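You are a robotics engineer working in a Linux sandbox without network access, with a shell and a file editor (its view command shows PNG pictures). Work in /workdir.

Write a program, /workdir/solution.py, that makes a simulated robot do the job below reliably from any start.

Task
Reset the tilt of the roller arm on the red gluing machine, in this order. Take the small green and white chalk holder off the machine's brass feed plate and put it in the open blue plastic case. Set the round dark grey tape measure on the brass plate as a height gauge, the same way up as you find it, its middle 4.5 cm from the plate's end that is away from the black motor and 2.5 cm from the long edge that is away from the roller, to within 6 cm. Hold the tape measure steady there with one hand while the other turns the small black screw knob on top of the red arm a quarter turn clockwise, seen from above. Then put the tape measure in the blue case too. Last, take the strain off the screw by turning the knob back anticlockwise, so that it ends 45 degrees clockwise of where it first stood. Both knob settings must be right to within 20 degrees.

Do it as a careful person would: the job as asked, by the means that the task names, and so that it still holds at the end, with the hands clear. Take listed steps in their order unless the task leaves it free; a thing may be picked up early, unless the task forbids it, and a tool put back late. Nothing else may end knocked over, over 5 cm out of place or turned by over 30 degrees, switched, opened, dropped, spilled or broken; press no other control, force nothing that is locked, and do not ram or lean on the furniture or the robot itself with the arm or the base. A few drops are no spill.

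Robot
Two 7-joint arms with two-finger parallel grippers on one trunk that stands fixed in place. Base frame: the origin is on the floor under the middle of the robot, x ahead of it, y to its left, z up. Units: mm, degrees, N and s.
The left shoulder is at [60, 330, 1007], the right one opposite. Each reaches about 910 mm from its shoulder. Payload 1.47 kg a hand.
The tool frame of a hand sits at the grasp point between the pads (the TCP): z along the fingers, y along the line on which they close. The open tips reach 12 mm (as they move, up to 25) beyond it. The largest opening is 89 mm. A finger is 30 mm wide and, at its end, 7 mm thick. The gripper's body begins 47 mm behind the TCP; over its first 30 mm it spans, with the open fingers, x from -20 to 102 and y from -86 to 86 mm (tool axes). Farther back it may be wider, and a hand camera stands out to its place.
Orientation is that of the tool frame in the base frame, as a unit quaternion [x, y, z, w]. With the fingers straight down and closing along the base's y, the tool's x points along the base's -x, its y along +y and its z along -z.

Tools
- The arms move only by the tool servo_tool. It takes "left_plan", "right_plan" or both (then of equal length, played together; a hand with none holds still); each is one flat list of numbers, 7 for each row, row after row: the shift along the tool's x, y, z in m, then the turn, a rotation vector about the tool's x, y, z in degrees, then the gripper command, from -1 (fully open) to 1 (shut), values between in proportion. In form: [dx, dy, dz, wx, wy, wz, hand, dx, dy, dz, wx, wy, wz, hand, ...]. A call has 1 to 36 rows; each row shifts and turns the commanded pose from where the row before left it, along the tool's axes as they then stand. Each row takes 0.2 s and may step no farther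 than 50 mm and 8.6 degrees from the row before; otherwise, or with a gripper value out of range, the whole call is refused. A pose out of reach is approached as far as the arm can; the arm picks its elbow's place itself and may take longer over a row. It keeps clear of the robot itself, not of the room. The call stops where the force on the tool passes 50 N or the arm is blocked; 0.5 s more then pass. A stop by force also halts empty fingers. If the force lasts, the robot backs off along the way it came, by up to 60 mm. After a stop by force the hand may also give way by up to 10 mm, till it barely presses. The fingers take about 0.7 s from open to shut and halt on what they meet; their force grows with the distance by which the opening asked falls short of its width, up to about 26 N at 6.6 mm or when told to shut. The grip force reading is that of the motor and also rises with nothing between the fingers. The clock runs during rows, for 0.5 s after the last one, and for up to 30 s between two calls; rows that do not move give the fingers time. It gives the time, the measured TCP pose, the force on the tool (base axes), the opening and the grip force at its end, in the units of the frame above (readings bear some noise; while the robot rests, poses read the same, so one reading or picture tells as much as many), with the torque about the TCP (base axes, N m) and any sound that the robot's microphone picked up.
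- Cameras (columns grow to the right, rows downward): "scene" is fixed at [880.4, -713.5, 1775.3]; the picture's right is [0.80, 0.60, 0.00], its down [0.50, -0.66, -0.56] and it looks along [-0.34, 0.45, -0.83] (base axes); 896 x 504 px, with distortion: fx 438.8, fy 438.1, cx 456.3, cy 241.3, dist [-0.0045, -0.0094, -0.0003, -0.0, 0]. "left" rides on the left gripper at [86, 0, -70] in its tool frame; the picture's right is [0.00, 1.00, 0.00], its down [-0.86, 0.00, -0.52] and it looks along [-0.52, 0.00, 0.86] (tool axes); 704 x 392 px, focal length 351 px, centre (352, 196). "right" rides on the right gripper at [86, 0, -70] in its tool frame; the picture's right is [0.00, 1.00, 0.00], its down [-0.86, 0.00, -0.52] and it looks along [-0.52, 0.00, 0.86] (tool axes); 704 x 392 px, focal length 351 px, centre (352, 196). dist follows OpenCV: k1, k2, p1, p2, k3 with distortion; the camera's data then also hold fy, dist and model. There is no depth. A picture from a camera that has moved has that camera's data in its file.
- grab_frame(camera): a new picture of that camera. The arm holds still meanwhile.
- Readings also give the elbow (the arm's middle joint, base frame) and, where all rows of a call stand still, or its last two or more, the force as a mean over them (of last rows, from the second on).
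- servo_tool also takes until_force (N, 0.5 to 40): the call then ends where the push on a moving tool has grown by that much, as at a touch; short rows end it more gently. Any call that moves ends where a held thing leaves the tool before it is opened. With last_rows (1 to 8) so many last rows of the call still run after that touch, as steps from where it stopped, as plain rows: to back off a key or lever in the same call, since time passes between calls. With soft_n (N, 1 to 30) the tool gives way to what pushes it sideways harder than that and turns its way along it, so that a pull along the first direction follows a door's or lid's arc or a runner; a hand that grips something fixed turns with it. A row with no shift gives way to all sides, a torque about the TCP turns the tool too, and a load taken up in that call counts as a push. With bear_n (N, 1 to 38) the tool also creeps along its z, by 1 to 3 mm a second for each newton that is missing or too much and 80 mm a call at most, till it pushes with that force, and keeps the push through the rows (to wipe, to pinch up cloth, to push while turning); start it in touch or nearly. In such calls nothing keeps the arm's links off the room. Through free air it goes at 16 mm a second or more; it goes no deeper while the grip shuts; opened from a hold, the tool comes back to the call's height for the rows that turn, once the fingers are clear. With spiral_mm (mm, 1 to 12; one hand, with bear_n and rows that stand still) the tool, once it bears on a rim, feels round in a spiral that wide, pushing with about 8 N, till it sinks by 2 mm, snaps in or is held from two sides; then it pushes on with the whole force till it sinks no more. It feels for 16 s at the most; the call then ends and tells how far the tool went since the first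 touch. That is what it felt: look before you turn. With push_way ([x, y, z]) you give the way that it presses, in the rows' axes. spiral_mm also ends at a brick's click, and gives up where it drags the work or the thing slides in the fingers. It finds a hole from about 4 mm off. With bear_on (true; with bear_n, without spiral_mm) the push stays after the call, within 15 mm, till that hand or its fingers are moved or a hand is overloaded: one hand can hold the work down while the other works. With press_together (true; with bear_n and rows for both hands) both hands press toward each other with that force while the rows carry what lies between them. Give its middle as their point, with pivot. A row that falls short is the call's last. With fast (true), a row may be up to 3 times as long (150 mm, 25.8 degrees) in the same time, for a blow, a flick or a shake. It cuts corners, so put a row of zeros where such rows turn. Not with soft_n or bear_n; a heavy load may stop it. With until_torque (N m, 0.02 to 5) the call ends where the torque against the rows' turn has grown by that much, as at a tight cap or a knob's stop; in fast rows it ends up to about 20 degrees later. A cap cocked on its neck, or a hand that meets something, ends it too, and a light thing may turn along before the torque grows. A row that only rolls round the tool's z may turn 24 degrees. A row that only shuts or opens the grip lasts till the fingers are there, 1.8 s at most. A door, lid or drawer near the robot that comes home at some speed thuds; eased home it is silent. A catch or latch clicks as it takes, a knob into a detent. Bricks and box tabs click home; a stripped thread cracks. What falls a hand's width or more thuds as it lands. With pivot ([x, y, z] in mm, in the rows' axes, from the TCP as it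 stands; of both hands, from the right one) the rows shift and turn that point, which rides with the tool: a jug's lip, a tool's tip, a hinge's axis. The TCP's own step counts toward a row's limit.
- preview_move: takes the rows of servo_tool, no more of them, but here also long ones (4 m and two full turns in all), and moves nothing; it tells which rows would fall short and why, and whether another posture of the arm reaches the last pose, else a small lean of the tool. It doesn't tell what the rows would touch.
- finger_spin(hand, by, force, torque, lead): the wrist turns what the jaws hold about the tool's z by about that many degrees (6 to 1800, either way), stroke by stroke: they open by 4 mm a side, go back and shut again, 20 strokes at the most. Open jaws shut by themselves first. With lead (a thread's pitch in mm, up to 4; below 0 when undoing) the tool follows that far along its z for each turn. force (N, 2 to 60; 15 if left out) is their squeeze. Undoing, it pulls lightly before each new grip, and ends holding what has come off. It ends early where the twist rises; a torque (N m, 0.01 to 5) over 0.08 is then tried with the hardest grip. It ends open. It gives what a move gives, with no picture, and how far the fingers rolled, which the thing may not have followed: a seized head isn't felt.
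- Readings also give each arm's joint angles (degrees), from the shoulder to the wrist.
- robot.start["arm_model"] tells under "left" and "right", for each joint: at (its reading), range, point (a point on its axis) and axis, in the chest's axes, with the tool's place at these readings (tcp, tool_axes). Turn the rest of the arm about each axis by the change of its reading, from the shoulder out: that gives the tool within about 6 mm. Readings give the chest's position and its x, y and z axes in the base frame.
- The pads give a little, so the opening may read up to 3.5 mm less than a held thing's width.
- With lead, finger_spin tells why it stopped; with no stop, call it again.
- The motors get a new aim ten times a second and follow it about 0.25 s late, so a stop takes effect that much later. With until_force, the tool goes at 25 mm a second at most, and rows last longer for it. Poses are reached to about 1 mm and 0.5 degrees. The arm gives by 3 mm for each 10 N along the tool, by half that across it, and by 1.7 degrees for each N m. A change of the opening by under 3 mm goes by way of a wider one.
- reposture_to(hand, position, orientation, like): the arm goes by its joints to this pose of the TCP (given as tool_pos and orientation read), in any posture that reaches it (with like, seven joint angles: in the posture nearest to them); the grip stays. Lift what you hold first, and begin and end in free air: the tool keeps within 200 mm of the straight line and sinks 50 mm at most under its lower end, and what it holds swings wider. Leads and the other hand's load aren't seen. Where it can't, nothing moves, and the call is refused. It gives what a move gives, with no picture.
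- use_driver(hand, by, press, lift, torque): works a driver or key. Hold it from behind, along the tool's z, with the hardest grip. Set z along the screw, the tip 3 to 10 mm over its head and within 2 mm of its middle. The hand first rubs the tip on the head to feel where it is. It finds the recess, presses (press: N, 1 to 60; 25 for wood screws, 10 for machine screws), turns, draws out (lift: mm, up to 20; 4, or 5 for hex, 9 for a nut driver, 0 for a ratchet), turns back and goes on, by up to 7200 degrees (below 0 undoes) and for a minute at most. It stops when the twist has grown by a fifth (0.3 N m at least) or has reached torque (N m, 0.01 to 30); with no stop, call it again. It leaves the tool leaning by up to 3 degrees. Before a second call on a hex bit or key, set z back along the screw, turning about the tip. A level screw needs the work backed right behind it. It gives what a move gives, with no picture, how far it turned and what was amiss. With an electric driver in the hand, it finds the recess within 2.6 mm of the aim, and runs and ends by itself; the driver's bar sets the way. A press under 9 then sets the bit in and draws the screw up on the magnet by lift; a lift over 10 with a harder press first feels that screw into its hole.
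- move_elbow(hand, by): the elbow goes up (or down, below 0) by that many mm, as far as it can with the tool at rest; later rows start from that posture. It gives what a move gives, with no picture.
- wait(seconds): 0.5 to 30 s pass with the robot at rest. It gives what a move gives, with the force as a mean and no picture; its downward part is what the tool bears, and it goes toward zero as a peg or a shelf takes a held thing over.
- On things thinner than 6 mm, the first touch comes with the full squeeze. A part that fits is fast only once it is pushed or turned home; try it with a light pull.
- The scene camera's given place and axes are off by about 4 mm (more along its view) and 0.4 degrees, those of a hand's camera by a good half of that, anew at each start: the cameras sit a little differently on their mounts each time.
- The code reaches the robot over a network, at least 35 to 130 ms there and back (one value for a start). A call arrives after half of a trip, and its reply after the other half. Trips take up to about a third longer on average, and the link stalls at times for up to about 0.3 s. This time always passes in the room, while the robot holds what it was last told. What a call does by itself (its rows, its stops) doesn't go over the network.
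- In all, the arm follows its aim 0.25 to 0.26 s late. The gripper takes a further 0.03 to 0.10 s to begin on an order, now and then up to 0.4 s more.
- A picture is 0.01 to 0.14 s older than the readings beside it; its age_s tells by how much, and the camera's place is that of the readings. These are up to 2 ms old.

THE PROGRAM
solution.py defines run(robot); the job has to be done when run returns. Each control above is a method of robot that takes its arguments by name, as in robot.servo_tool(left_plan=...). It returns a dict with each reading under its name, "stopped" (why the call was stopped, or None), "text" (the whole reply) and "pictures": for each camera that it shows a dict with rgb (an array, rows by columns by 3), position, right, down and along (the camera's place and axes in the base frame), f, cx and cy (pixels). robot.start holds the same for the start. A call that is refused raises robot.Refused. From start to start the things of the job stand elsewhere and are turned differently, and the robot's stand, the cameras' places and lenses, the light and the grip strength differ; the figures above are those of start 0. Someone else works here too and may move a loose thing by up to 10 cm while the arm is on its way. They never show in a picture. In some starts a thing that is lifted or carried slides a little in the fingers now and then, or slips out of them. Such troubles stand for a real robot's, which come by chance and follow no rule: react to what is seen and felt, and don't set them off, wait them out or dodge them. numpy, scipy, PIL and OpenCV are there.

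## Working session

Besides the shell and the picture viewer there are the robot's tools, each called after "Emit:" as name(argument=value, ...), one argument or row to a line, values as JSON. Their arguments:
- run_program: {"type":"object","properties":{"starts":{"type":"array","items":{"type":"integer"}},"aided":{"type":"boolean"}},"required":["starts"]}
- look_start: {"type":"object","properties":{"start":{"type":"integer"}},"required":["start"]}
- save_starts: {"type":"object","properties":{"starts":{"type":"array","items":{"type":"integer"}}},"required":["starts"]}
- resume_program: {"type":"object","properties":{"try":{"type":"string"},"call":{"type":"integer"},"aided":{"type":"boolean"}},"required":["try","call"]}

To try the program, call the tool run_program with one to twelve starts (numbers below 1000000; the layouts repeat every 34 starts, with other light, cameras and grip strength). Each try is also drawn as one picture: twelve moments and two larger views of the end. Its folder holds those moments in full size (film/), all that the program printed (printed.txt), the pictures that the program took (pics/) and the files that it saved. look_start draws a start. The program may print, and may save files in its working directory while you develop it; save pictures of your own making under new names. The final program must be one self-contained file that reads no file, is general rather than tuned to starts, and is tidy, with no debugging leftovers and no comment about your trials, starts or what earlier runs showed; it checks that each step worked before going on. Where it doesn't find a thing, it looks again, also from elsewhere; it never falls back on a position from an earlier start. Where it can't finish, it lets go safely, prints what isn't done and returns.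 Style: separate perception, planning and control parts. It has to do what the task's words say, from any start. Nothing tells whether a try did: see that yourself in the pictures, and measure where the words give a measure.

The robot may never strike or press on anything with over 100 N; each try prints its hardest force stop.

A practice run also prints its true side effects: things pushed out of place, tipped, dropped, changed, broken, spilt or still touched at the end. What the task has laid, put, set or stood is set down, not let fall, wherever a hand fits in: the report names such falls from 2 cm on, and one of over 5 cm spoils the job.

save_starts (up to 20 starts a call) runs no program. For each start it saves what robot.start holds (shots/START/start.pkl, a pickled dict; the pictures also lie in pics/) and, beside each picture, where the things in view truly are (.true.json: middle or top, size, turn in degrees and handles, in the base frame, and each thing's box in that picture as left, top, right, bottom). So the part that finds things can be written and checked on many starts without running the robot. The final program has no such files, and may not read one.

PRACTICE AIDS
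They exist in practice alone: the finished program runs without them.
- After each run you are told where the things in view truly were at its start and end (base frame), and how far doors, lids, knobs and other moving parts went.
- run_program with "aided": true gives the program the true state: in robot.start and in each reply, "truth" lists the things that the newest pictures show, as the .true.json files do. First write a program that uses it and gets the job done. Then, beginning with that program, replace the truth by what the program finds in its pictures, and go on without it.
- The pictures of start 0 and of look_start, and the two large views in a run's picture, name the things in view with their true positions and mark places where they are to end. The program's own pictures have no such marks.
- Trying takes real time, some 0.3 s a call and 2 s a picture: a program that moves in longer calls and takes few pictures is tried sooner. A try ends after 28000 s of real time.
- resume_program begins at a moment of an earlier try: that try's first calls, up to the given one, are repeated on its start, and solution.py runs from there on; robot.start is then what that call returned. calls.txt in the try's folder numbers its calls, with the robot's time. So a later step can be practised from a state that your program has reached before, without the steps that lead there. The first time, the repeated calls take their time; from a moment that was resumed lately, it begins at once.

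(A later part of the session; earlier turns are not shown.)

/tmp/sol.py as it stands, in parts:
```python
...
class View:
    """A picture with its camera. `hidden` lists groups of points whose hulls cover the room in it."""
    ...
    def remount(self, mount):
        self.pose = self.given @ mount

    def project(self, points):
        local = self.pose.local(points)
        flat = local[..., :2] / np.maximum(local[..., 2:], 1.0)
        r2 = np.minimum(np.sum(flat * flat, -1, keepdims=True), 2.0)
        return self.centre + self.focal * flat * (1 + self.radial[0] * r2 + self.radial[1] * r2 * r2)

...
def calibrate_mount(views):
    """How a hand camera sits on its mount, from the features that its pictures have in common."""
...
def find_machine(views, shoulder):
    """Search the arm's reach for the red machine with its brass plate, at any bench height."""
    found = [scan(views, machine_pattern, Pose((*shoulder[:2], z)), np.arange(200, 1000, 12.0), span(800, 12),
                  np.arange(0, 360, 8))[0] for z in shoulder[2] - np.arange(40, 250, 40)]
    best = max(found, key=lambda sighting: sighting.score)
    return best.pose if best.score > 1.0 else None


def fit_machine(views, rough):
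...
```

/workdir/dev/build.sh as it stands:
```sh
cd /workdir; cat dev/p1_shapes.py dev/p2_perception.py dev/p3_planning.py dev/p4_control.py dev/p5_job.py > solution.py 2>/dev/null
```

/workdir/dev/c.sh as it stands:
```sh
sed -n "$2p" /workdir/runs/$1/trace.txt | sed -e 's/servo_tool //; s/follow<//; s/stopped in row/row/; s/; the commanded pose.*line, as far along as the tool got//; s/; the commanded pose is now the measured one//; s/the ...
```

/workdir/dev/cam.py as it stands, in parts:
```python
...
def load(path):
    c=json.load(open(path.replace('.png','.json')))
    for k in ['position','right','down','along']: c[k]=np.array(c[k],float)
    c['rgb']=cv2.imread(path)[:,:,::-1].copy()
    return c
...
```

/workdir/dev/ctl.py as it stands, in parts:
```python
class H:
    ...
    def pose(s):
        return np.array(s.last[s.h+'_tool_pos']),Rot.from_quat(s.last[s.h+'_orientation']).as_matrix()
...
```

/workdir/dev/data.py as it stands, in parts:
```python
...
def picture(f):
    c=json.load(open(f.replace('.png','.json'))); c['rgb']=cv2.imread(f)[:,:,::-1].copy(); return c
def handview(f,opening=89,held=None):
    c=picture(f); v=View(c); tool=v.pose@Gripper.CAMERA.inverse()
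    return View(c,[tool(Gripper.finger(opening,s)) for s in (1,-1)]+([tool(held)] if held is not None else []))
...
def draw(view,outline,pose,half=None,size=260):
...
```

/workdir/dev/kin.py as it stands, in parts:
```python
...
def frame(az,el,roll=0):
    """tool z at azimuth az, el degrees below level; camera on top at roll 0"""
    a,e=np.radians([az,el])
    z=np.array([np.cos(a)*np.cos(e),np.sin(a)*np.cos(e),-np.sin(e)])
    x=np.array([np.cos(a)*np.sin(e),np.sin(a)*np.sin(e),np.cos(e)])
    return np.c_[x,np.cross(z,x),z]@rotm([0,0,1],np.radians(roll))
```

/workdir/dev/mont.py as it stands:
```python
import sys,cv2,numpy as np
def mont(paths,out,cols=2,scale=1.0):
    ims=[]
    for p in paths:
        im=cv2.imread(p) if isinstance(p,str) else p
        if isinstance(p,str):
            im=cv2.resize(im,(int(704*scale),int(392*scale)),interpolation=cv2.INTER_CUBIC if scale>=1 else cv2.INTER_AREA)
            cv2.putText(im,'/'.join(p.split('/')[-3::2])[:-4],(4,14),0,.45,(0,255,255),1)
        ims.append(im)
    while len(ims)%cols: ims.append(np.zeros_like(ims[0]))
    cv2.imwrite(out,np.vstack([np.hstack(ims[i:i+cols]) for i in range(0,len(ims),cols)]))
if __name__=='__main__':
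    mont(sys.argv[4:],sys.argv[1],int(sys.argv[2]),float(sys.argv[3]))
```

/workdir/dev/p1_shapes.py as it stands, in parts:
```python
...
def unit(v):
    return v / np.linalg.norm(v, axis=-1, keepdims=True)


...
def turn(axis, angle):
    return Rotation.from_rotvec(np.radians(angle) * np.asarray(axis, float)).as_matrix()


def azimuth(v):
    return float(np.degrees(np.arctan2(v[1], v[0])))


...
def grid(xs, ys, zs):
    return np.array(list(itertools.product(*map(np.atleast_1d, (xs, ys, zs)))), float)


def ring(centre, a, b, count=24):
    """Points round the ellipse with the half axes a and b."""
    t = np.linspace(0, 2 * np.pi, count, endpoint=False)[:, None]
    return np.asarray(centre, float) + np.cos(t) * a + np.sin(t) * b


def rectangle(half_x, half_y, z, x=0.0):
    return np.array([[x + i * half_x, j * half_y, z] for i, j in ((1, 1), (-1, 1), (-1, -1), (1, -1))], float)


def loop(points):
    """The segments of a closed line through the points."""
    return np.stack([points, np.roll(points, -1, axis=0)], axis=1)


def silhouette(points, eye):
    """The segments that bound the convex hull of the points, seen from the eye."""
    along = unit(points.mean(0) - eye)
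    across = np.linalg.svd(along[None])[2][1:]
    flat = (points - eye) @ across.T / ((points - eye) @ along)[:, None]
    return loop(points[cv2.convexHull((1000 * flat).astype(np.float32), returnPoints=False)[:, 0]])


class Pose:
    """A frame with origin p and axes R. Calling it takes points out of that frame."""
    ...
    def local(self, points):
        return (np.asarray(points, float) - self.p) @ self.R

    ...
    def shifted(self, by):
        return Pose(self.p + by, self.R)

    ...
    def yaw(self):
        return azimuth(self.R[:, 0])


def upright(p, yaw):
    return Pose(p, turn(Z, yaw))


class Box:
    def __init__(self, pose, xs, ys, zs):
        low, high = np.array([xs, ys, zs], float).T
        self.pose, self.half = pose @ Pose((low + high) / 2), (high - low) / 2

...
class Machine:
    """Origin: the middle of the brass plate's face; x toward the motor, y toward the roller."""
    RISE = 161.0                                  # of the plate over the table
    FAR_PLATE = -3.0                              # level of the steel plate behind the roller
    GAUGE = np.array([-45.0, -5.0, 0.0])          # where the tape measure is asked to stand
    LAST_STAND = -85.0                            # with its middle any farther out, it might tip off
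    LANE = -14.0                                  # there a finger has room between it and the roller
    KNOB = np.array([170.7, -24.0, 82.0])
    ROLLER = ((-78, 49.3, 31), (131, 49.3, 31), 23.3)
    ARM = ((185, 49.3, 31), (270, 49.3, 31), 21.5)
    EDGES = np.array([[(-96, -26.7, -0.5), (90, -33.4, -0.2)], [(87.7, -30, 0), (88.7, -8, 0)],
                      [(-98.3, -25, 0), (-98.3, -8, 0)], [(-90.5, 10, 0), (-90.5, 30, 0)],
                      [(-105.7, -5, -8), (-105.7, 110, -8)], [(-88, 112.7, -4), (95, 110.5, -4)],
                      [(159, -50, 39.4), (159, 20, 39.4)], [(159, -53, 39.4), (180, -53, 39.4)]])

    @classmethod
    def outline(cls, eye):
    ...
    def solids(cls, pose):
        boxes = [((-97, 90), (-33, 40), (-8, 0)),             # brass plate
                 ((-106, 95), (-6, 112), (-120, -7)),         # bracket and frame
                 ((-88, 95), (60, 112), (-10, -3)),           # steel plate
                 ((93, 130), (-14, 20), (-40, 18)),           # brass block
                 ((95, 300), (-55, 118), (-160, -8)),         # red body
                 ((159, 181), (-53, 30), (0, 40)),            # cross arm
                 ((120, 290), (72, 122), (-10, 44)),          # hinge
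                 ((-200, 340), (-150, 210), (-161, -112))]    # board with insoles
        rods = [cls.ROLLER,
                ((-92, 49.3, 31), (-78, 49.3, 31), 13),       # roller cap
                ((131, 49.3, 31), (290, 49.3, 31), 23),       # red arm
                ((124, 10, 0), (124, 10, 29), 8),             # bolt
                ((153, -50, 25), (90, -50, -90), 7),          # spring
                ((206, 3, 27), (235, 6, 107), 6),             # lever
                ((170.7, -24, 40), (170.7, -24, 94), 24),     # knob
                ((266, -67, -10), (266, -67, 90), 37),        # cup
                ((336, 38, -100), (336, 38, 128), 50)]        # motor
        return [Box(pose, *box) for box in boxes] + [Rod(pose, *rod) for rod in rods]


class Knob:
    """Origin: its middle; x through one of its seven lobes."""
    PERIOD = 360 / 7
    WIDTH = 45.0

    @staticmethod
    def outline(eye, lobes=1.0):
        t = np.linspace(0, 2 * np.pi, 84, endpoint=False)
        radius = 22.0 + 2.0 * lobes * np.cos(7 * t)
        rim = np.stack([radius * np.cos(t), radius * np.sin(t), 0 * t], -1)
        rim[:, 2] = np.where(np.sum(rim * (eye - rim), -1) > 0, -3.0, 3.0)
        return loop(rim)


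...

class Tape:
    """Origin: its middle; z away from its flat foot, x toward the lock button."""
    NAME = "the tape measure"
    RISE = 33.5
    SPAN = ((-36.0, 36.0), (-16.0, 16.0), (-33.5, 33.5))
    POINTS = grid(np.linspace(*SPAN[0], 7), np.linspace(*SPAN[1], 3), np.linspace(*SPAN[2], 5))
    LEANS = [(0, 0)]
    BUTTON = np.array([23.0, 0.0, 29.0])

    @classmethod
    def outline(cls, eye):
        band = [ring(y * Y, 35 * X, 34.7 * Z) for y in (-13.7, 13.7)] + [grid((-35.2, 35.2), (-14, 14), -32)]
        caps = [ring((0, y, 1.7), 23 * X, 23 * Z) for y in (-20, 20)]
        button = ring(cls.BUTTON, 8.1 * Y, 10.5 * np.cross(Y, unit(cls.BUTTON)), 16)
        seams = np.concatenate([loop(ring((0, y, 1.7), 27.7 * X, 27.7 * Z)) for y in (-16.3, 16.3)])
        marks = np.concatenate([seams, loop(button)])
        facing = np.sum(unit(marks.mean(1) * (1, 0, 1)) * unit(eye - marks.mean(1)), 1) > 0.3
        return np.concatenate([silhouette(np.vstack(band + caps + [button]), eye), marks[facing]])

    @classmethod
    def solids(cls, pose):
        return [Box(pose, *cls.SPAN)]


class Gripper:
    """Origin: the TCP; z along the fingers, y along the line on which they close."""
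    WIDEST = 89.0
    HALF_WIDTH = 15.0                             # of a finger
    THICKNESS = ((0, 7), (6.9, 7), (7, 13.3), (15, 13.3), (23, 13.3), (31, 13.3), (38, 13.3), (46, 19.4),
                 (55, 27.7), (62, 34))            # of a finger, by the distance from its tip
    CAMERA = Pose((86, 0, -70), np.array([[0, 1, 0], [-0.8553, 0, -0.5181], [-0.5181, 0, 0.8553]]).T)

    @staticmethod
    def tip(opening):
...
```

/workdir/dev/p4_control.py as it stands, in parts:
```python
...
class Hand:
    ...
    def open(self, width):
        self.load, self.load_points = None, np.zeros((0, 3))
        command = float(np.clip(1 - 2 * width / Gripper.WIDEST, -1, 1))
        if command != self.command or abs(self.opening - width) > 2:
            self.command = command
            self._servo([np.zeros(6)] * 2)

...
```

Emit:
run_program(
  starts=[1,34],
  aided=true,
)

```text
start 1: the program crashed; ended at 85 s after 45 calls; force stops 0; side effects: none; picture: runs/016_start1/film.png
truly, at the start (base frame, mm): chalk holder middle [811.0, -449.0, 887.0], turned 25.0 degrees; blue case top [672.0, 125.0, 724.0], turned -46.0 degrees; tape measure middle [406.0, -123.0, 753.0], turned -150.0 degrees; brass feed plate top [779.0, -416.0, 881.0], turned -135.0 degrees; roller gap knob middle [883.0, -554.0, 963.0], turned to -0.0 degrees (shut -180.0, open 540.0)
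truly, at the end (base frame, mm): chalk holder middle [811.0, -449.0, 887.0], turned 25.0 degrees; blue case top [672.0, 125.0, 724.0], turned -46.0 degrees; tape measure middle [397.0, -129.0, 754.0], turned 33.0 degrees; brass feed plate top [779.0, -416.0, 881.0], turned -135.0 degrees; roller gap knob middle [883.0, -554.0, 963.0], turned to -0.0 degrees (shut -180.0, open 540.0)
truly, parts that move: roller gap knob turns from -180 (shut) to 540 (open) degrees: -0 at the start, -0 to -0 on the way, -0 at the end; pressure roller turns from 0 (shut) to 360 (open) degrees: 0 at the start, 0 to 0 on the way, 0 at the end; glue roller turns from 0 (shut) to 360 (open) degrees: 0 at the start, 0 to 0 on the way, 0 at the end; glue valve turns from 65 (shut) to 0 (open) degrees: 65 at the start, 65 to 65 on the way, 65 at the end; gap screw slides from -3 (shut) to 7 (open) mm: -0 at the start, -0 to -0 on the way, -0 at the end; pressure arm turns from 0 (shut) to 14 (open) degrees: -0 at the start, -0 to -0 on the way, -0 at the end
the tape measure is at [ 405.5 -123.7  751.5], turned -150
grip 32.1
turned0 [397.0, -129.0, 754.0] [72.0, 32.0, 67.0] 33.0 101 [712.0, 796.0]
Traceback (most recent call last):
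  File "solution.py", line 1557, in run
    hand.travel(Pose(place + 120 * Z, a), job.solids())
    ~~~~~~~~~~~^^^^^^^^^^^^^^^^^^^^^^^^^^^^^^^^^^^^^^^^
  File "solution.py", line 1080, in travel
    self.follow(plan_route(self.arm, self.pose, goal, self.points, solids, 22 if self.load else 40))
    ~~~~~~~~~~~^^^^^^^^^^^^^^^^^^^^^^^^^^^^^^^^^^^^^^^^^^^^^^^^^^^^^^^^^^^^^^^^^^^^^^^^^^^^^^^^^^^^^
  File "solution.py", line 1050, in follow
    stopped = self._play(poses)
  File "solution.py", line 1028, in _play
    stopped = self._servo(rows[:36], **options)
  File "solution.py", line 1020, in _servo
    return self._read(self.robot.servo_tool(**{self.side + "_plan": plan}, **options))
                      ~~~~~~~~~~~~~~~~~~~~~^^^^^^^^^^^^^^^^^^^^^^^^^^^^^^^^^^^^^^^^^^
Refused: row 10 steps farther than a row can; nothing moved

start 34: the program crashed; ended at 187 s after 113 calls; force stops 0; side effects: chalk holder is still touched; tape measure was let fall 5 cm into its place; picture: runs/016_start34/film.png
truly, at the start (base frame, mm): chalk holder middle [798.0, -420.0, 887.0], turned -22.0 degrees; blue case top [685.0, 55.0, 724.0], turned 44.0 degrees; tape measure middle [412.0, -163.0, 753.0], turned 173.0 degrees; brass feed plate top [779.0, -416.0, 881.0], turned -135.0 degrees; roller gap knob middle [883.0, -554.0, 963.0], turned to -0.0 degrees (shut -180.0, open 540.0)
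truly, at the end (base frame, mm): chalk holder middle [786.0, -431.0, 966.0], turned -22.0 degrees; blue case top [685.0, 55.0, 724.0], turned 44.0 degrees; tape measure middle [373.0, -78.0, 736.0], turned 9.0 degrees; brass feed plate top [779.0, -416.0, 881.0], turned -135.0 degrees; roller gap knob middle [883.0, -554.0, 963.0], turned to -0.0 degrees (shut -180.0, open 540.0); pressure roller middle [830.0, -397.0, 912.0], turned to 0.0 degrees (shut 0.0, open 360.0); glue roller middle [820.0, -387.0, 859.0], turned to 0.0 degrees (shut 0.0, open 360.0); gap screw middle [883.0, -554.0, 917.0], slid to -0.0 (shut -3.0, open 7.0); glue valve middle [934.0, -566.0, 936.0], turned to 65.0 degrees (shut 65.0, open 0.0); pressure arm middle [954.0, -528.0, 912.0], turned to -0.0 degrees (shut 0.0, open 14.0); size 41 left insole middle [691.0, -371.0, 752.0]; size 41 left insole middle [676.0, -385.0, 750.0]; size 41 left insole middle [671.0, -491.0, 756.0]; size 41 right insole middle [761.0, -307.0, 756.0]; size 41 left insole middle [666.0, -404.0, 744.0]; size 41 right insole middle [769.0, -293.0, 754.0]
truly, parts that move: roller gap knob turns from -180 (shut) to 540 (open) degrees: -0 at the start, -0 to -0 on the way, -0 at the end; pressure roller turns from 0 (shut) to 360 (open) degrees: 0 at the start, 0 to 0 on the way, 0 at the end; glue roller turns from 0 (shut) to 360 (open) degrees: 0 at the start, 0 to 0 on the way, 0 at the end; gap screw slides from -3 (shut) to 7 (open) mm: -0 at the start, -0 to -0 on the way, -0 at the end; glue valve turns from 65 (shut) to 0 (open) degrees: 65 at the start, 65 to 65 on the way, 65 at the end; pressure arm turns from 0 (shut) to 14 (open) degrees: -0 at the start, -0 to -0 on the way, -0 at the end
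the tape measure is at [ 412.3 -162.3  752.9], turned 173
grip 32.2
turned0 [399.0, -160.0, 754.0] [72.0, 32.0, 67.0] -3.0 101 [712.0, 796.0]
grip 32.0
turned1 [358.0, -154.0, 753.0] [72.0, 32.0, 67.0] -6.0 155 [707.0, 799.0]
grip 31.9
lying [373.0, -78.0, 736.0] [72.0, 32.0, 67.0] 9.0 90 [720.0, 752.0]
the chalk holder is at [ 793.2 -418.4  885.9], turned -22
the chalk holder is at [ 783.1 -428.5  885.9], turned -22
Traceback (most recent call last):
  File "solution.py", line 1588, in run
    hand.travel(Pose(spot, tool_axes(-20, 20, 25 if mode else 0)), job.solids(without=Chalk))
    ~~~~~~~~~~~^^^^^^^^^^^^^^^^^^^^^^^^^^^^^^^^^^^^^^^^^^^^^^^^^^^^^^^^^^^^^^^^^^^^^^^^^^^^^^
  File "solution.py", line 1080, in travel
    self.follow(plan_route(self.arm, self.pose, goal, self.points, solids, 22 if self.load else 40))
                ~~~~~~~~~~^^^^^^^^^^^^^^^^^^^^^^^^^^^^^^^^^^^^^^^^^^^^^^^^^^^^^^^^^^^^^^^^^^^^^^^^^
  File "solution.py", line 746, in plan_route
    raise Trouble("there is no clear way for the hand")
<run_path>.Trouble: there is no clear way for the hand
```

```bash
cd /workdir; cat > dev/logs.py <<'EOF'
import json, glob, numpy as np
def entries(run):
    L=json.load(open(f'/workdir/runs/{run}/log.json'))
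    fs=sorted(glob.glob(f'/workdir/runs/{run}/pics/*_right.json'))
    pos=[np.array(json.load(open(f))['position']) for f in fs]
    k=0
    for e in L:
        while np.linalg.norm(pos[k]-e['cam'])>0.11: k+=1
        e['file']=fs[k][:-5]+'.png'; k+=1
    return L
if __name__=='__main__':
    import sys
    for e in entries(sys.argv[1]): print(e['tag'],e['file'][-13:-10],end='; ')
EOF
python3 dev/logs.py 016_start34; cat dev/data.py | head -60
```

```text
pre 028; held 032; held 034; turned0 042; turned0 044; turned0 046; turned0 049; turned0 051; turned0 053; pre 059; held 062; held 065; turned1 073; turned1 075; turned1 077; turned1 080; turned1 082; turned1 084; lying 097; lying 099; lying 101; lying 103; lying 106; lying 108; heldchalk 137; import sys,glob,json,pickle,time,os
import numpy as np, cv2
src=''.join(open(f'/workdir/dev/{p}.py').read() for p in ('p1_shapes','p2_perception','p3_planning','p4_control','p5_job') if os.path.exists(f'/workdir/dev/{p}.py'))
open('/tmp/sol.py','w').write(src); sys.path.insert(0,'/tmp')
from sol import *
np.set_printoptions(precision=1,suppress=True,linewidth=170)
RUNS=['009_start22']+['010_start%d'%s for s in (23,12,33,8,20,59)]
def picture(f):
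    c=json.load(open(f.replace('.png','.json'))); c['rgb']=cv2.imread(f)[:,:,::-1].copy(); return c
def handview(f,opening=89,held=None):
    c=picture(f); v=View(c); tool=v.pose@Gripper.CAMERA.inverse()
    return View(c,[tool(Gripper.finger(opening,s)) for s in (1,-1)]+([tool(held)] if held is not None else []))
def survey(r):
    fs=sorted(glob.glob(f'/workdir/runs/{r}/pics/*_right.png'))[1:]; log=json.load(open(f'/workdir/runs/{r}/log.json'))
    return [handview(f) for f in fs],log[-1][4]
def tp(t,yaw=0): return upright(t.get('centre',t.get('top')),t['yaw']+yaw)
def err(p,t,period=360): return np.r_[t.local(p.p),wrap(p.yaw-t.yaw,period)]
def draw(view,outline,pose,half=None,size=260):
    seg=outline(pose.local(view.pose.p))
    if half is None: im=view.raw[:,:,::-1].copy(); M=np.array([[1.,0,0],[0,1,0]])
    else:
        c=view.project(pose.p[None])[0]; s=size/2/(half*view.focal[0]/view.pose.distance(pose)); M=np.array([[s,0,size/2-s*c[0]],[0,s,size/2-s*c[1]]])
        M2=M.copy(); M2[:,2]+=s*.5-.5; im=cv2.warpAffine(view.raw[:,:,::-1],M2,(size,size),flags=cv2.INTER_CUBIC)
    for a in view.project(pose(seg)):
        a=((a@M[:,:2].T+M[:,2]-.5)*16).astype(int); cv2.line(im,tuple(map(int,a[0])),tuple(map(int,a[1])),(255,0,255),1,cv2.LINE_AA,4)
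    return im
```

```bash
cd /workdir/dev; cat > t8.py <<'EOF'
from data import *
from logs import entries
ims=[]
for e in entries('016_start34'):
    if e['tag'] in('turned0','turned1','lying') and len([1 for i in ims if i[0]==e['tag']])<6:
        v=handview(e['file']); 
        if 'tape measure' not in e['truth']: ims.append((e['tag'],np.zeros((240,240,3),np.uint8))); continue
        t=e['truth']['tape measure']
        ims.append((e['tag'],draw(v,lambda eye:np.zeros((0,2,3))+np.zeros((1,2,3)),Pose(t['centre']),60,240)))
rows=[np.hstack([i[1] for i in ims[k:k+6]]) for k in range(0,18,6)]
P='/workdir/runs/016_start34/pics/'
last=np.hstack([cv2.resize(cv2.imread(P+f'{n}_right.png'),(480,267),interpolation=cv2.INTER_AREA) for n in('032','034','137')])
cv2.imwrite('m0.png',np.vstack(rows+[last]))
EOF
python3 t8.py
```

```text
(no output)
```

View /workdir/dev/m0.png

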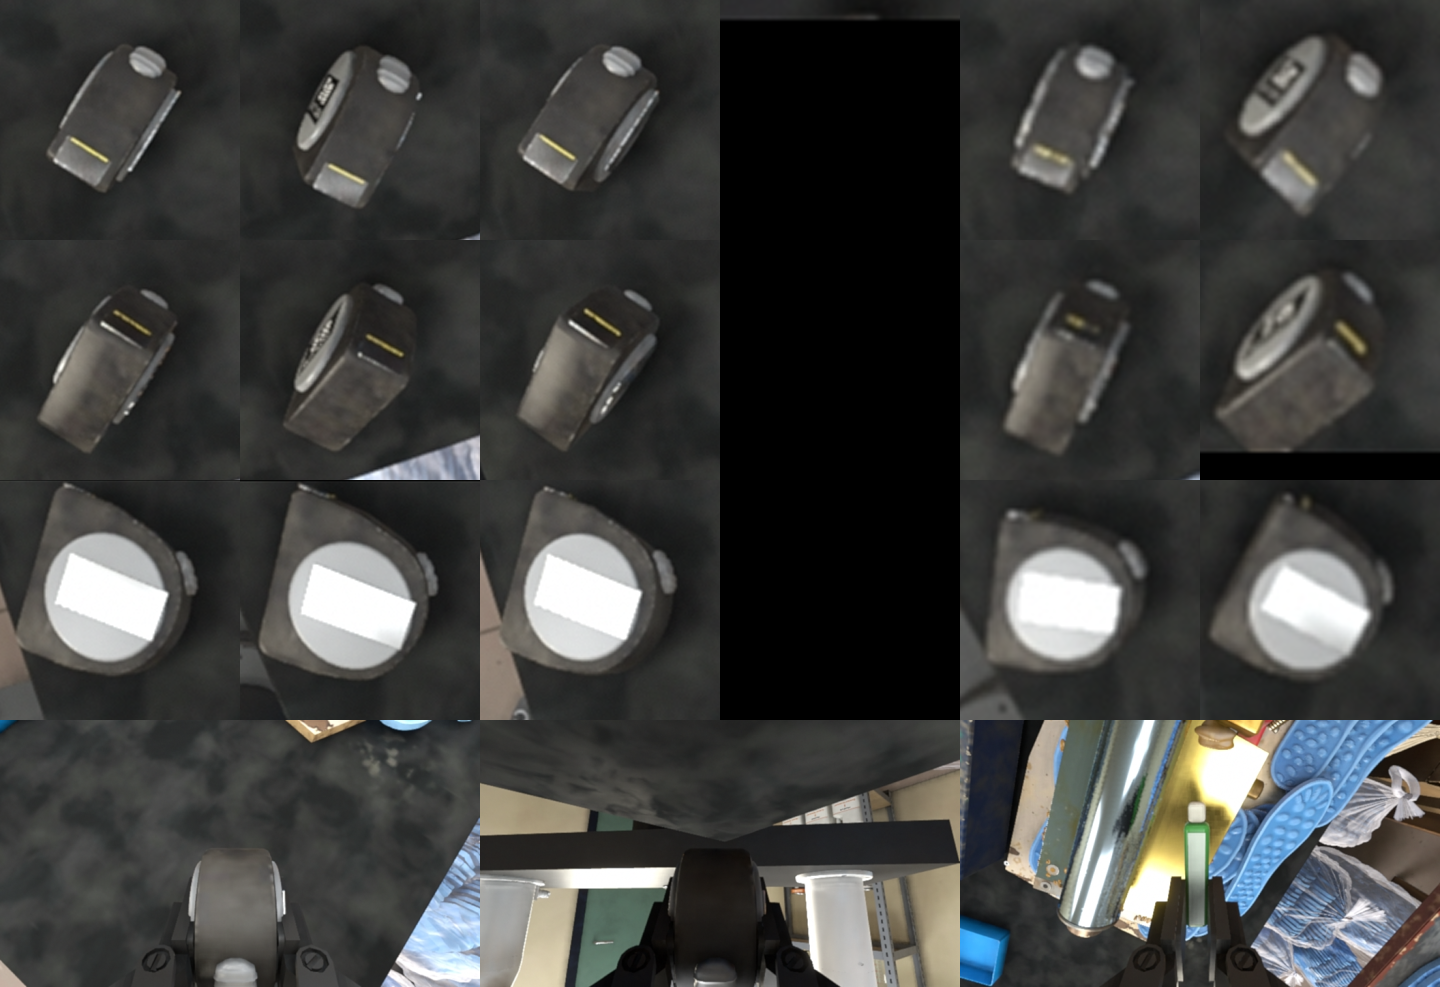

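```bash
cd /workdir/dev
cat > t8.py <<'EOF'
from data import *
from logs import entries
def cal(e,held=None):
    v=handview(e['file'],e['opening'],held); v.remount(Pose(*e['mount'])); return v
def rect(v,frame,half,s,step=10):
    a=np.arange(-half*s,half*s)/s; gx,gy=np.meshgrid(a,-a)
    im=cv2.remap(v.raw,(v.project(frame(np.stack([gx,gy,0*gx],-1)))-.5).astype(np.float32),None,cv2.INTER_CUBIC)[:,:,::-1]
    im=np.clip(255*(im/255.)**.6,0,255).astype(np.uint8).copy()
    for g in range(-half//step*step+step,half,step):
        for h in range(-half//step*step+step,half,step):
            cv2.circle(im,(int((g+half)*s),int((half-h)*s)),2 if g and h else 3,(0,0,255) if g and h else (0,255,0),-1)
    return im
if __name__=='__main__':
    L=[e for e in entries('016_start34') if e['tag']=='lying']
    t=L[0]['truth']['tape measure']; print(t)
    ims=[]
    for e,y in ((L[0],14),(L[1],14),(L[2],14)):
        v=cal(e); f=upright(t['centre'],t['yaw']); print(f.local(v.pose.p))
        ims.append(rect(v,f.shifted(y*Z),48,5))
    cv2.imwrite('m0.png',np.hstack(ims))
EOF
python3 t8.py
```

```text
{'name': 'tape measure', 'centre': [373.0, -78.0, 736.0], 'size': [72.0, 32.0, 67.0], 'yaw': 9.0, 'tilt': 90, 'foot_top_z': [720.0, 752.0]}
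[  3.1 -75.  277.1]
[ 45.2 -20.2 278.7]
[  12.4 -107.2  279.3]
```

View /workdir/dev/m0.png

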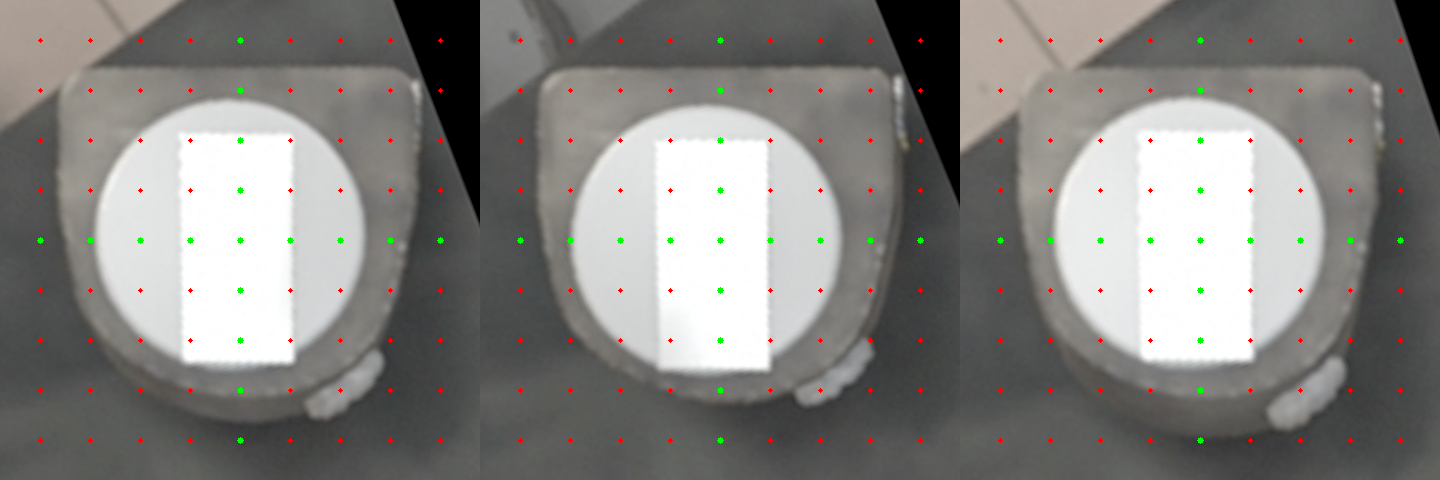

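```bash
cd /workdir/dev; cat > t9.py <<'EOF'
from t8 import *
R='016_start34'; e=entries(R)[0]; M=Pose(*e['machine']); mount=Pose(*e['mount'])
fs=sorted(glob.glob(f'/workdir/runs/{R}/pics/*_right.png'))[1:8]
vs=[handview(f) for f in fs]
for v in vs: v.remount(mount)
sc=View(picture(f'/workdir/runs/{R}/pics/000_scene.png'))
def ortho(v,z,s=0.55):
    us=np.arange(-750,450,1/s); ws=np.arange(750,-450,-1/s); gx,gy=np.meshgrid(us,ws)
    im=cv2.remap(v.raw,(v.project(M(np.stack([gx,gy,0*gx+z-881],-1)))-.5).astype(np.float32),None,cv2.INTER_LINEAR)[:,:,::-1]
    return np.clip(255*(im/255.)**.7,0,255).astype(np.uint8).copy()
def gridded(im,s=0.55):
    for g in range(-700,450,100):
        for h in range(-400,750,100):
            cv2.circle(im,(int((g+750)*s),int((750-h)*s)),2,(0,0,255) if g and h else (0,255,0),-1)
    return im
a=ortho(sc,720); b=ortho(vs[2],720); c=ortho(vs[6],720)
cv2.imwrite('m0.png',np.hstack([gridded(a),gridded(np.where(b.sum(2,keepdims=True)>0,b,c).copy())]))
for v in (sc,vs[2],vs[6]): print(M.local(v.pose.p))
EOF
python3 t9.py
```

```text
[ 282.6 -258.5  850.9]
[-502.4  118.2  455.1]
[-29.3  62.5 308.8]
```

View /workdir/dev/m0.png

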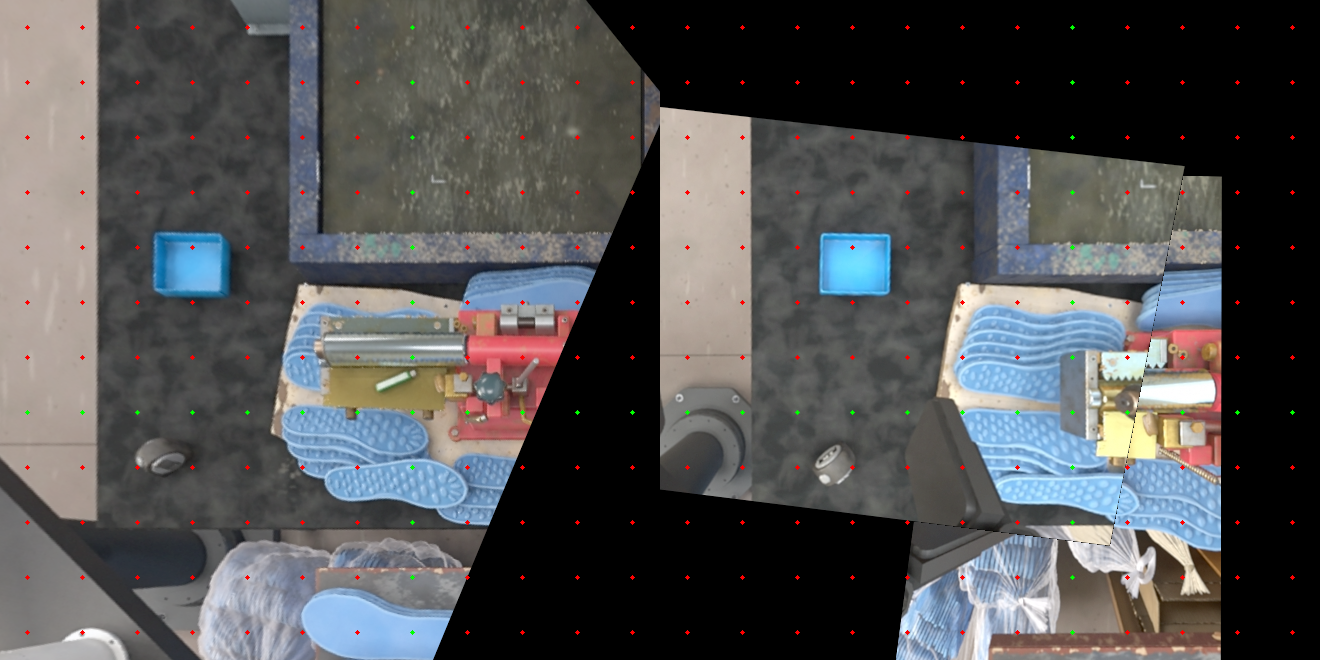

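```bash
cd /workdir; grep -n "set_knob" runs/015_start0/trace.txt | head -1 | cut -c1-10; sh dev/c.sh 015_start0 '/hold_gauge/,/release_gauge/' 170 | sed -n 1,36p
```

```text
142:142 ha
134 travel<hold_gauge<gauged_turn L n=23 d=[ -2. 650.6 525.1] g=-1.00 | t=230.2 p=[613.5, -263.8, 942.2] F=[-0.4, -0.3, 0.3] o=88.5
135 open<hold_gauge<gauged_turn L n=2 d=[0. 0. 0.] g=-0.21 | t=232.3 p=[612.7, -264.2, 941.2] F=[0.1, 0.7, 0.5] o=53.8
136 move<settle<hold_gauge<gauged_turn L n=7 d=[-3.2 -1.9 62.4] g=-0.21 | t=234.2 p=[652.7, -302.3, 914.6] F=[0.3, -0.1, 0] o=53.8
137 move<settle<hold_gauge<gauged_turn L n=1 d=[-1.4 1.4 1.2] g=-0.21 | t=235 p=[653.1, -304.2, 912.9] F=[0.1, 0.2, 0] o=53.8
138 move<settle<hold_gauge<gauged_turn L n=1 d=[-0.6 0.4 -1.1] g=-0.21 | t=235.8 p=[651.4, -304, 912.9] F=[0.2, 0.3, 0.1] o=53.8
139 feel<hold_gauge<gauged_turn L n=8 d=[12.4 -0.7 28.5] g=-0.21 uf=3 | t=238.1 p=[672.4, -326, 912.2] F=[-0.2, -0.6, -0.1] o=53.8
140 feel<hold_gauge<gauged_turn L n=5 d=[ 2.5 -0.4 4. ] g=-0.21 uf=3 | t=239.8 p=[675.4, -328.7, 912] F=[0.2, -0.2, 0.3] o=53.8
141 shut<hold_gauge<gauged_turn L n=3 d=[0. 0. 0.] g=1.00 | t=241.3 p=[675.5, -328.6, 912] F=[0, 0, 0.3] o=32.2
142 has_load<set_knob<gauged_turn wait | t=242.4 p=[817.7, -536.6, 1063.3] F=[-0.1, -0.2, 0.1] o=88.7 Lo=32.2 LF=[0.2, 0.2, 0.6]
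143 open<set_knob<gauged_turn R n=2 d=[0. 0. 0.] g=-0.44 | t=244.3 p=[817.5, -536.8, 1062] F=[0.2, -0.3, -0.4] o=64.1
144 travel<set_knob<gauged_turn R n=5 d=[31.5 10.5 65.4] g=-0.44 | t=245.9 p=[875.7, -553, 1031.8] F=[-0.4, -0.1, -0.2] o=64.1 ## right hand out of reach, approached as f
145 move<settle<set_knob<gauged_turn R n=3 d=[-15.8 1.8 22.2] g=-0.44 | t=247.1 p=[882.1, -554, 1005.7] F=[0, 0.5, 0.3] o=64.1
146 feel<set_knob<gauged_turn R n=11 d=[-31. 0.1 25.9] g=-0.44 uf=5 | t=249.8 p=[883.7, -552.8, 964.5] F=[-0.6, 0, 0.1] o=64.1
147 shut<set_knob<gauged_turn R n=3 d=[0. 0. 0.] g=1.00 | t=251.3 p=[883.6, -555.2, 965.3] F=[6.3, -3.4, 0.7] o=44.5
148 set_knob<gauged_turn R n=11 d=[-0.9 -1.2 -1. ] g=1.00 | t=254.1 p=[883.1, -555.3, 965.4] F=[7.6, -5.1, 1] o=44.5
149 open<set_knob<gauged_turn R n=2 d=[0. 0. 0.] g=-0.44 | t=255.7 p=[883, -555.3, 965.5] F=[-0.2, -0.3, 0.4] o=64.6
150 move<set_knob<gauged_turn R n=6 d=[ 49.7 0.2 -41.9] g=-0.44 | t=257.4 p=[880.9, -551.6, 1030.7] F=[0.5, 0.3, -0.6] o=64.6
151 travel<look_from<read_knob<set_knob R n=3 d=[-24.4 9.3 -68.4] g=-0.44 | t=258.8 p=[816.6, -538, 1062.5] F=[-0.2, -0.2, 0.7] o=64.6
152 open<look_from<read_knob<set_knob<gauged_turn R n=2 d=[0. 0. 0.] g=-1.00 | t=260 p=[817, -537.4, 1062.8] F=[0, 0.3, 0.3] o=88.7
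153 look<look_from<read_knob<set_knob<gauged_turn [chalk [695, 30, 730] y33 t90] [blue [685, 55, 724] y44] [tape [714, -369, 915] y133 t0] [rolle 30.1]
154 has_load<set_knob<gauged_turn wait | t=261.7 p=[817, -537.4, 1062.8] F=[-0.5, 0.3, 0.6] o=88.7 Lo=32.2 LF=[1.2, -0.5, 0.3]
155 open<set_knob<gauged_turn R n=2 d=[0. 0. 0.] g=-0.44 | t=263.1 p=[817, -537.4, 1062.8] F=[0.5, -0.8, -0.5] o=63.9
156 travel<set_knob<gauged_turn R n=5 d=[31.4 9.4 66.5] g=-0.44 | t=264.6 p=[874.2, -550.1, 1035.6] F=[-0.3, 0.1, 0.4] o=63.9 ## right hand out of reach, approached as fa
157 has_load<set_knob<gauged_turn wait | t=265.7 p=[874.4, -550.4, 1034.7] F=[-0.4, -0.1, 0.3] o=63.9 Lo=32.2 LF=[0.1, -0.7, -0.9]
158 travel<set_knob<gauged_turn R n=1 d=[1.4 4.3 9.4] g=-0.44 | t=266.5 p=[875.6, -551.5, 1032.9] F=[0, -0.2, -0.6] o=63.9 ## right hand out of reach, approached as far a
159 move<settle<set_knob<gauged_turn R n=3 d=[-16.5 2.9 23.1] g=-0.44 | t=267.6 p=[882.7, -553.4, 1004.7] F=[-0.5, 0, -0.1] o=63.9
160 move<settle<set_knob<gauged_turn R n=1 d=[ 0.2 0.4 -0.7] g=-0.44 | t=268.4 p=[882.7, -553.2, 1005.2] F=[-0.4, 0.2, 0] o=63.9
161 move<settle<set_knob<gauged_turn R n=1 d=[-0.2 0.6 -0.4] g=-0.44 | t=269.1 p=[882.2, -554.2, 1004.8] F=[0.1, 0, 0.1] o=63.9
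162 feel<set_knob<gauged_turn R n=10 d=[-30.1 -0.4 25.6] g=-0.44 uf=5 | t=271.7 p=[882.6, -554.5, 965] F=[-0.1, 0.8, -0.4] o=63.9
163 shut<set_knob<gauged_turn R n=3 d=[0. 0. 0.] g=1.00 | t=273.3 p=[882.1, -553.4, 965] F=[-1.5, 2.2, 0.7] o=45
164 set_knob<gauged_turn R n=10 d=[ 0.3 0.4 -0.1] g=1.00 | t=275.8 p=[882.6, -553.1, 965.1] F=[0.7, 2.1, -0.4] o=45
165 open<set_knob<gauged_turn R n=2 d=[0. 0. 0.] g=-0.44 | t=277 p=[882.4, -554.5, 966] F=[-0.8, 0.6, -0.7] o=64.3
166 move<set_knob<gauged_turn R n=6 d=[ 49.7 0.1 -41.9] g=-0.44 | t=278.7 p=[882.6, -553.7, 1030.8] F=[-0.2, -0.2, -0.9] o=64.3
167 travel<look_from<read_knob<set_knob R n=4 d=[-27. 7.4 -69.6] g=-0.44 | t=280.3 p=[817.5, -536.4, 1064.5] F=[-0.3, 0.6, -1.1] o=64.3
168 open<look_from<read_knob<set_knob<gauged_turn R n=2 d=[0. 0. 0.] g=-1.00 | t=281.6 p=[817.7, -536.1, 1064.6] F=[0.1, 0.9, 0.1] o=88.7
169 look<look_from<read_knob<set_knob<gauged_turn [chalk [695, 30, 730] y33 t90] [blue [685, 55, 724] y44] [tape [714, -369, 915] y133 t0] [rolle 60.7]
```

```bash
cd /workdir/dev; cat > t9.py <<'EOF'
from data import *
import sys
R=sys.argv[1]
fs=sorted(glob.glob(f'/workdir/runs/{R}/pics/*_right.png'))[1:8]
vs=[handview(f) for f in fs]
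sc=View(picture(f'/workdir/runs/{R}/pics/000_scene.png'))
sh=np.array([60,-330,1007.])
t=time.time(); r=find_machine(vs[:3]+[sc],sh); print(r.p,r.yaw,time.time()-t)
m=calibrate_mount(vs); print(m.p,Rotation.from_matrix(m.R).as_rotvec(degrees=True)*10,time.time()-t)
for v in vs: v.remount(m)
f=fit_machine(vs[3:],r); print(f.pose.p,f.pose.yaw,f.score,time.time()-t)
cv2.imwrite('m0.png',np.vstack([np.hstack([cv2.resize(draw(v,Machine.outline,f.pose),None,fx=.7,fy=.7) for v in vs[k:k+2]]) for k in (3,5)]))
EOF
python3 t9.py 015_start3
```

```text
[ 764. -398.  767.] -64.0 1.4166066646575928
[-0.6 -0.8 -2. ] [-1.4 -1.4  0.5] 3.9723668098449707
[ 783.6 -422.4  872.2] -48.05189002081721 0.419083965664138 7.726113319396973
```

```bash
cd /workdir; sed -n 156p runs/015_start0/trace.txt | cut -c150-700; grep -c "out of reach" runs/01[56]*/trace.txt; P=runs/015_start3/pics; python3 dev/mont.py dev/m0.png 2 0.8 $P/000_scene.png $(ls $P/*_right.png | sed -n 2,4p)
```

```text
right hand out of reach, approached as far as the arm can: row 5 (row 5: joint 1 at its end (1 is at the shoulder); short by 9.0 mm and 3.0 degrees)
runs/015_start0/trace.txt:3
runs/015_start1/trace.txt:0
runs/015_start2/trace.txt:0
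runs/015_start3/trace.txt:0
```

View /workdir/dev/m0.png

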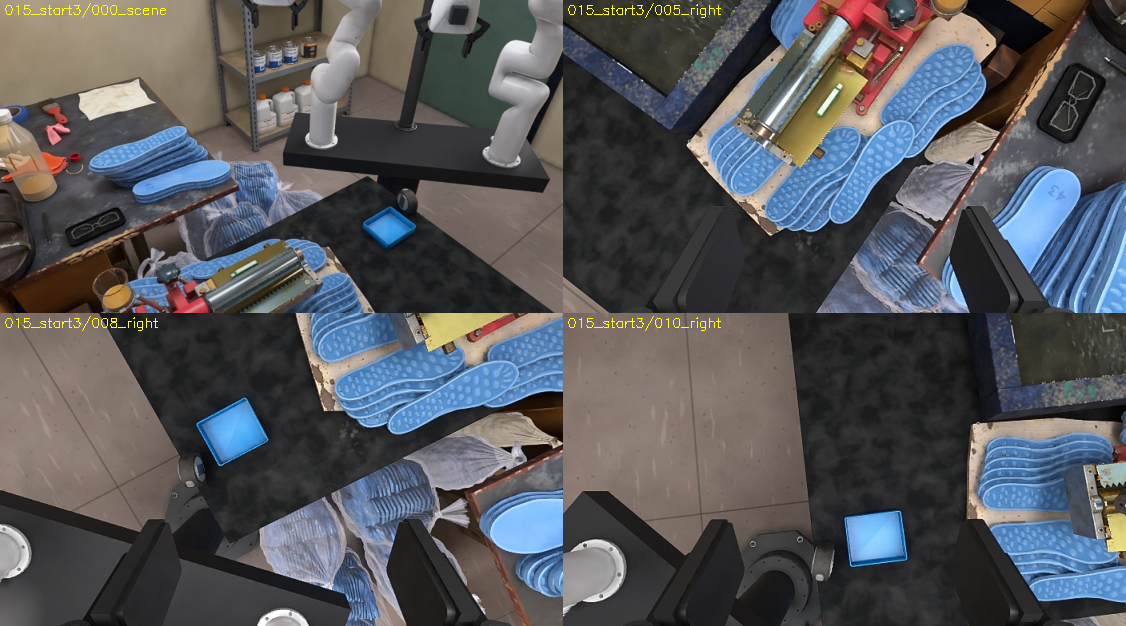

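```bash
cd /workdir; cp -r dev /tmp/dev_v1
python3 - <<'EOF'
def sub(f,a,b):
    s=open(f).read(); assert s.count(a)==1,(f,a,s.count(a)); open(f,'w').write(s.replace(a,b))
def cut(f,a,b,new):
    s=open(f).read(); i=s.index(a); j=s.index(b,i) if b else len(s); open(f,'w').write(s[:i]+new+s[j:])
f='dev/p1_shapes.py'
sub(f,'''        return azimuth(self.R[:, 0])
''','''        return azimuth(self.R[:, 0])

    @property
    def tilt(self):
        return float(np.degrees(np.arccos(np.clip(self.R[2, 2], -1, 1))))
''')
sub(f,'''def upright(p, yaw):
    return Pose(p, turn(Z, yaw))
''','''def upright(p, yaw):
    return Pose(p, turn(Z, yaw))


def underside(shape, pose):
    """The level of a thing's lowest point."""
    return float(pose(shape.POINTS)[:, 2].min())
''')
sub(f,'''                 ((-200, 340), (-150, 210), (-161, -112))]    # board with insoles
''','''                 ((-185, 900), (235, 900), (-161, -80)),      # tray behind the machine
                 cls.BOARD]
''')
sub(f,'''    KNOB = np.array([170.7, -24.0, 82.0])
''','''    BOARD = ((-240, 340), (-200, 235), (-161, -115))    # under the machine, with the insoles on it
    KNOB = np.array([170.7, -24.0, 82.0])
''')
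cut(f,'''    @staticmethod
    def outline(eye):
        body = grid''','''    @staticmethod
    def tip_outline''','''    @staticmethod
    def outline(eye):
        body = silhouette(grid((-27.3, 27.3), (-6, 6), (-5.5, 5.5)), eye)
        return np.concatenate([body, loop(rectangle(24.7, 4.1, 5.5))]) if unit(eye)[2] > 0.3 else body

''')
cut(f,'class Tape:','class Gripper:','''class Tape:
    """Origin: its middle; z away from its flat foot, x toward the hook and the lock button."""
    NAME = "the tape measure"
    RISE = 33.5
    SPAN = ((-36.0, 36.0), (-16.0, 16.0), (-33.5, 33.5))
    PROFILE = np.array([(x, 0, z) for x, z in (
        (-33, -33.5), (-36, -29), (-36, -18), (-36, -10), (-35, 0), (-32.5, 11), (-27, 21), (-16, 30), (-8, 32.7),
        (0, 33.5), (13, 30.5), (25, 21), (31.5, 8), (34, -2), (35.5, -10), (35.5, -18), (35.5, -29), (32, -33.5),
        (16, -33.5), (0, -33.5), (-16, -33.5))])
    POINTS = np.vstack([PROFILE - 16 * Y, PROFILE, PROFILE + 16 * Y])
    LEANS = [(0, 0)]
    BUTTON = np.array([22.0, 0.0, 29.0])

    @classmethod
    def outline(cls, eye):
        band = [cls.PROFILE + y * Y for y in (-14, 14)]
        caps = [ring((-1, y, 0), 24 * X, 24 * Z) for y in (-19.5, 19.5)]
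        button = ring(cls.BUTTON, 8.1 * Y, 10.5 * np.cross(Y, unit(cls.BUTTON)), 16)
        seams = np.concatenate([loop(ring((-1, y, 0), 27 * X, 27 * Z)) for y in (-16.3, 16.3)])
        hook = loop(np.array([(36.5, -10, -18), (36.5, 10, -18), (36.5, 10, -32), (36.5, -10, -32)]))
        lines = [silhouette(np.vstack(band + caps + [button]), eye)]
        for marks, normals in ((seams, seams.mean(1) * (1, 0, 1)), (seams, seams.mean(1) * (0, 1, 0) / 2.5),
                               (loop(button), cls.BUTTON), (hook, X)):
            facing = np.sum(unit(normals) * unit(eye - marks.mean(1)), 1)
            lines.append(marks[facing > (0.5 if np.any(normals[..., 1]) else 0.3)])
        return np.concatenate(lines)

    @classmethod
    def solids(cls, pose):
        return [Box(pose, *cls.SPAN)]


''')
EOF
cat dev/t3.py dev/t5.py
```

```text
from data import *
S=np.array([60,-330,1007.]); ims=[]
MM=pickle.load(open('/tmp/mm.pkl','rb')) if os.path.exists('/tmp/mm.pkl') else {}
for r in RUNS:
    V,T=survey(r); tm=tp(T['brass feed plate'],90)
    if r not in MM:
        sc=View(picture(f'/workdir/runs/{r}/pics/000_scene.png'))
        m=find_machine([V[0],V[5],V[6],sc],S); mount=calibrate_mount(V[:7]); [v.remount(mount) for v in V]
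        f=fit_machine(V[1:5],m); MM[r]=(mount,f.pose); print(r,err(m,tm),err(f.pose,tm),round(f.score,2))
    mount,m=MM[r]; [v.remount(mount) for v in V]; table=m.p[2]-161
    t0=time.time(); W=[V[0],V[5],V[6]]
    tc=tp(T['blue case']); c=scan(W,case_pattern,Pose((600,-100,table+4)),span(400,5),span(500,5),np.arange(0,180,10),3)
    f=fit(V[7:8],Case.outline,c[0].pose,reaches=(8,4,2,1))
    print(r,'case',err(c[0].pose,tc,180),[round(float(k.score),2) for k in c],err(f.pose,tc,180),round(f.score,2),round(time.time()-t0,1)); ims.append(draw(V[7],Case.outline,f.pose,90,220))
    t0=time.time(); tt=tp(T['tape measure']); c=scan(W,tape_pattern,Pose((600,-100,table+33.5)),span(400,3),span(500,3),np.arange(0,360,12),3)
    f=fit(V[8:9],Tape.outline,c[0].pose,reaches=(5,2.5,1.2)); g=fit(V[9:10],Tape.outline,f.pose,reaches=(6,3,1.5))
    print('     tape',err(c[0].pose,tt),[round(float(k.score),2) for k in c],err(f.pose,tt),round(f.score,2),err(g.pose,tt),round(g.score,2),round(time.time()-t0,1)); ims+= [draw(V[8],Tape.outline,f.pose,55,220),draw(V[9],Tape.outline,g.pose,55,220)]
    t0=time.time(); tk=tp(T['chalk holder'])@Pose((-4.3,0,0))
    c=scan([V[1],V[2],V[4]],chalk_pattern,m@Pose((0,0,5.5)),span(110,1.2),span(40,1.2),np.arange(0,180,4),2)+scan([V[3]],chalk_pattern,m@Pose((0,95,2.5)),span(110,1.2),span(30,1.2),np.arange(0,180,4),2)
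    b=max(c,key=lambda k:k.score); f=fit(V[10:11],Chalk.outline,b.pose); g=fit(V[10:12],Chalk.outline,b.pose,level_known=False)
    tips=[edge_score(V[10:12],Chalk.tip_outline,p,1.5,.6)(p) for p in (tk,tk@upright((0,0,0),180))]
    print('     chalk',err(b.pose,tk,180),[round(float(k.score),2) for k in c],err(f.pose,tk,180),round(f.score,2),err(g.pose,tk,180),np.round(np.array(tips)*100),round(time.time()-t0,1)); ims.append(draw(V[10],Chalk.outline,f.pose,45,220))
pickle.dump(MM,open('/tmp/mm.pkl','wb'))
cv2.imwrite('/workdir/dev/m0.png',np.hstack([np.vstack(ims[i:i+4]) for i in range(0,len(ims),4)]))
from data import *
from cam import truth
MM=pickle.load(open('/tmp/mm.pkl','rb'))
def test(W,tt,tag):
    c=scan(W,tape_pattern,Pose((600,-100,753.5)),span(400,3),span(500,3),np.arange(0,360,12),5)
    f=[fit(W,Tape.outline,k.pose) for k in c]
    print(tag,*[f'{k.score:.2f}/{g.score:.2f}'+('*' if g.pose.distance(tt)<12 and g.pose.angle(tt)<12 else ' ') for k,g in zip(c,f)],err(max(zip(c,f),key=lambda k:k[1].score+.3*k[0].score)[1].pose,tt))
for r in RUNS:
    V,T=survey(r); [v.remount(MM[r][0]) for v in V]; test([V[0],V[5],V[6]],tp(T['tape measure']),r)
for s in range(34):
    tt=tp(truth(s)['tape measure']); W=[handview(f'/workdir/shots/{s}/pics/000_left.png')]
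    if W[0].shows(W[0].project(tt(grid((-55,55),(-40,40),(-30,30))))).all(): test(W,tt,s)
```

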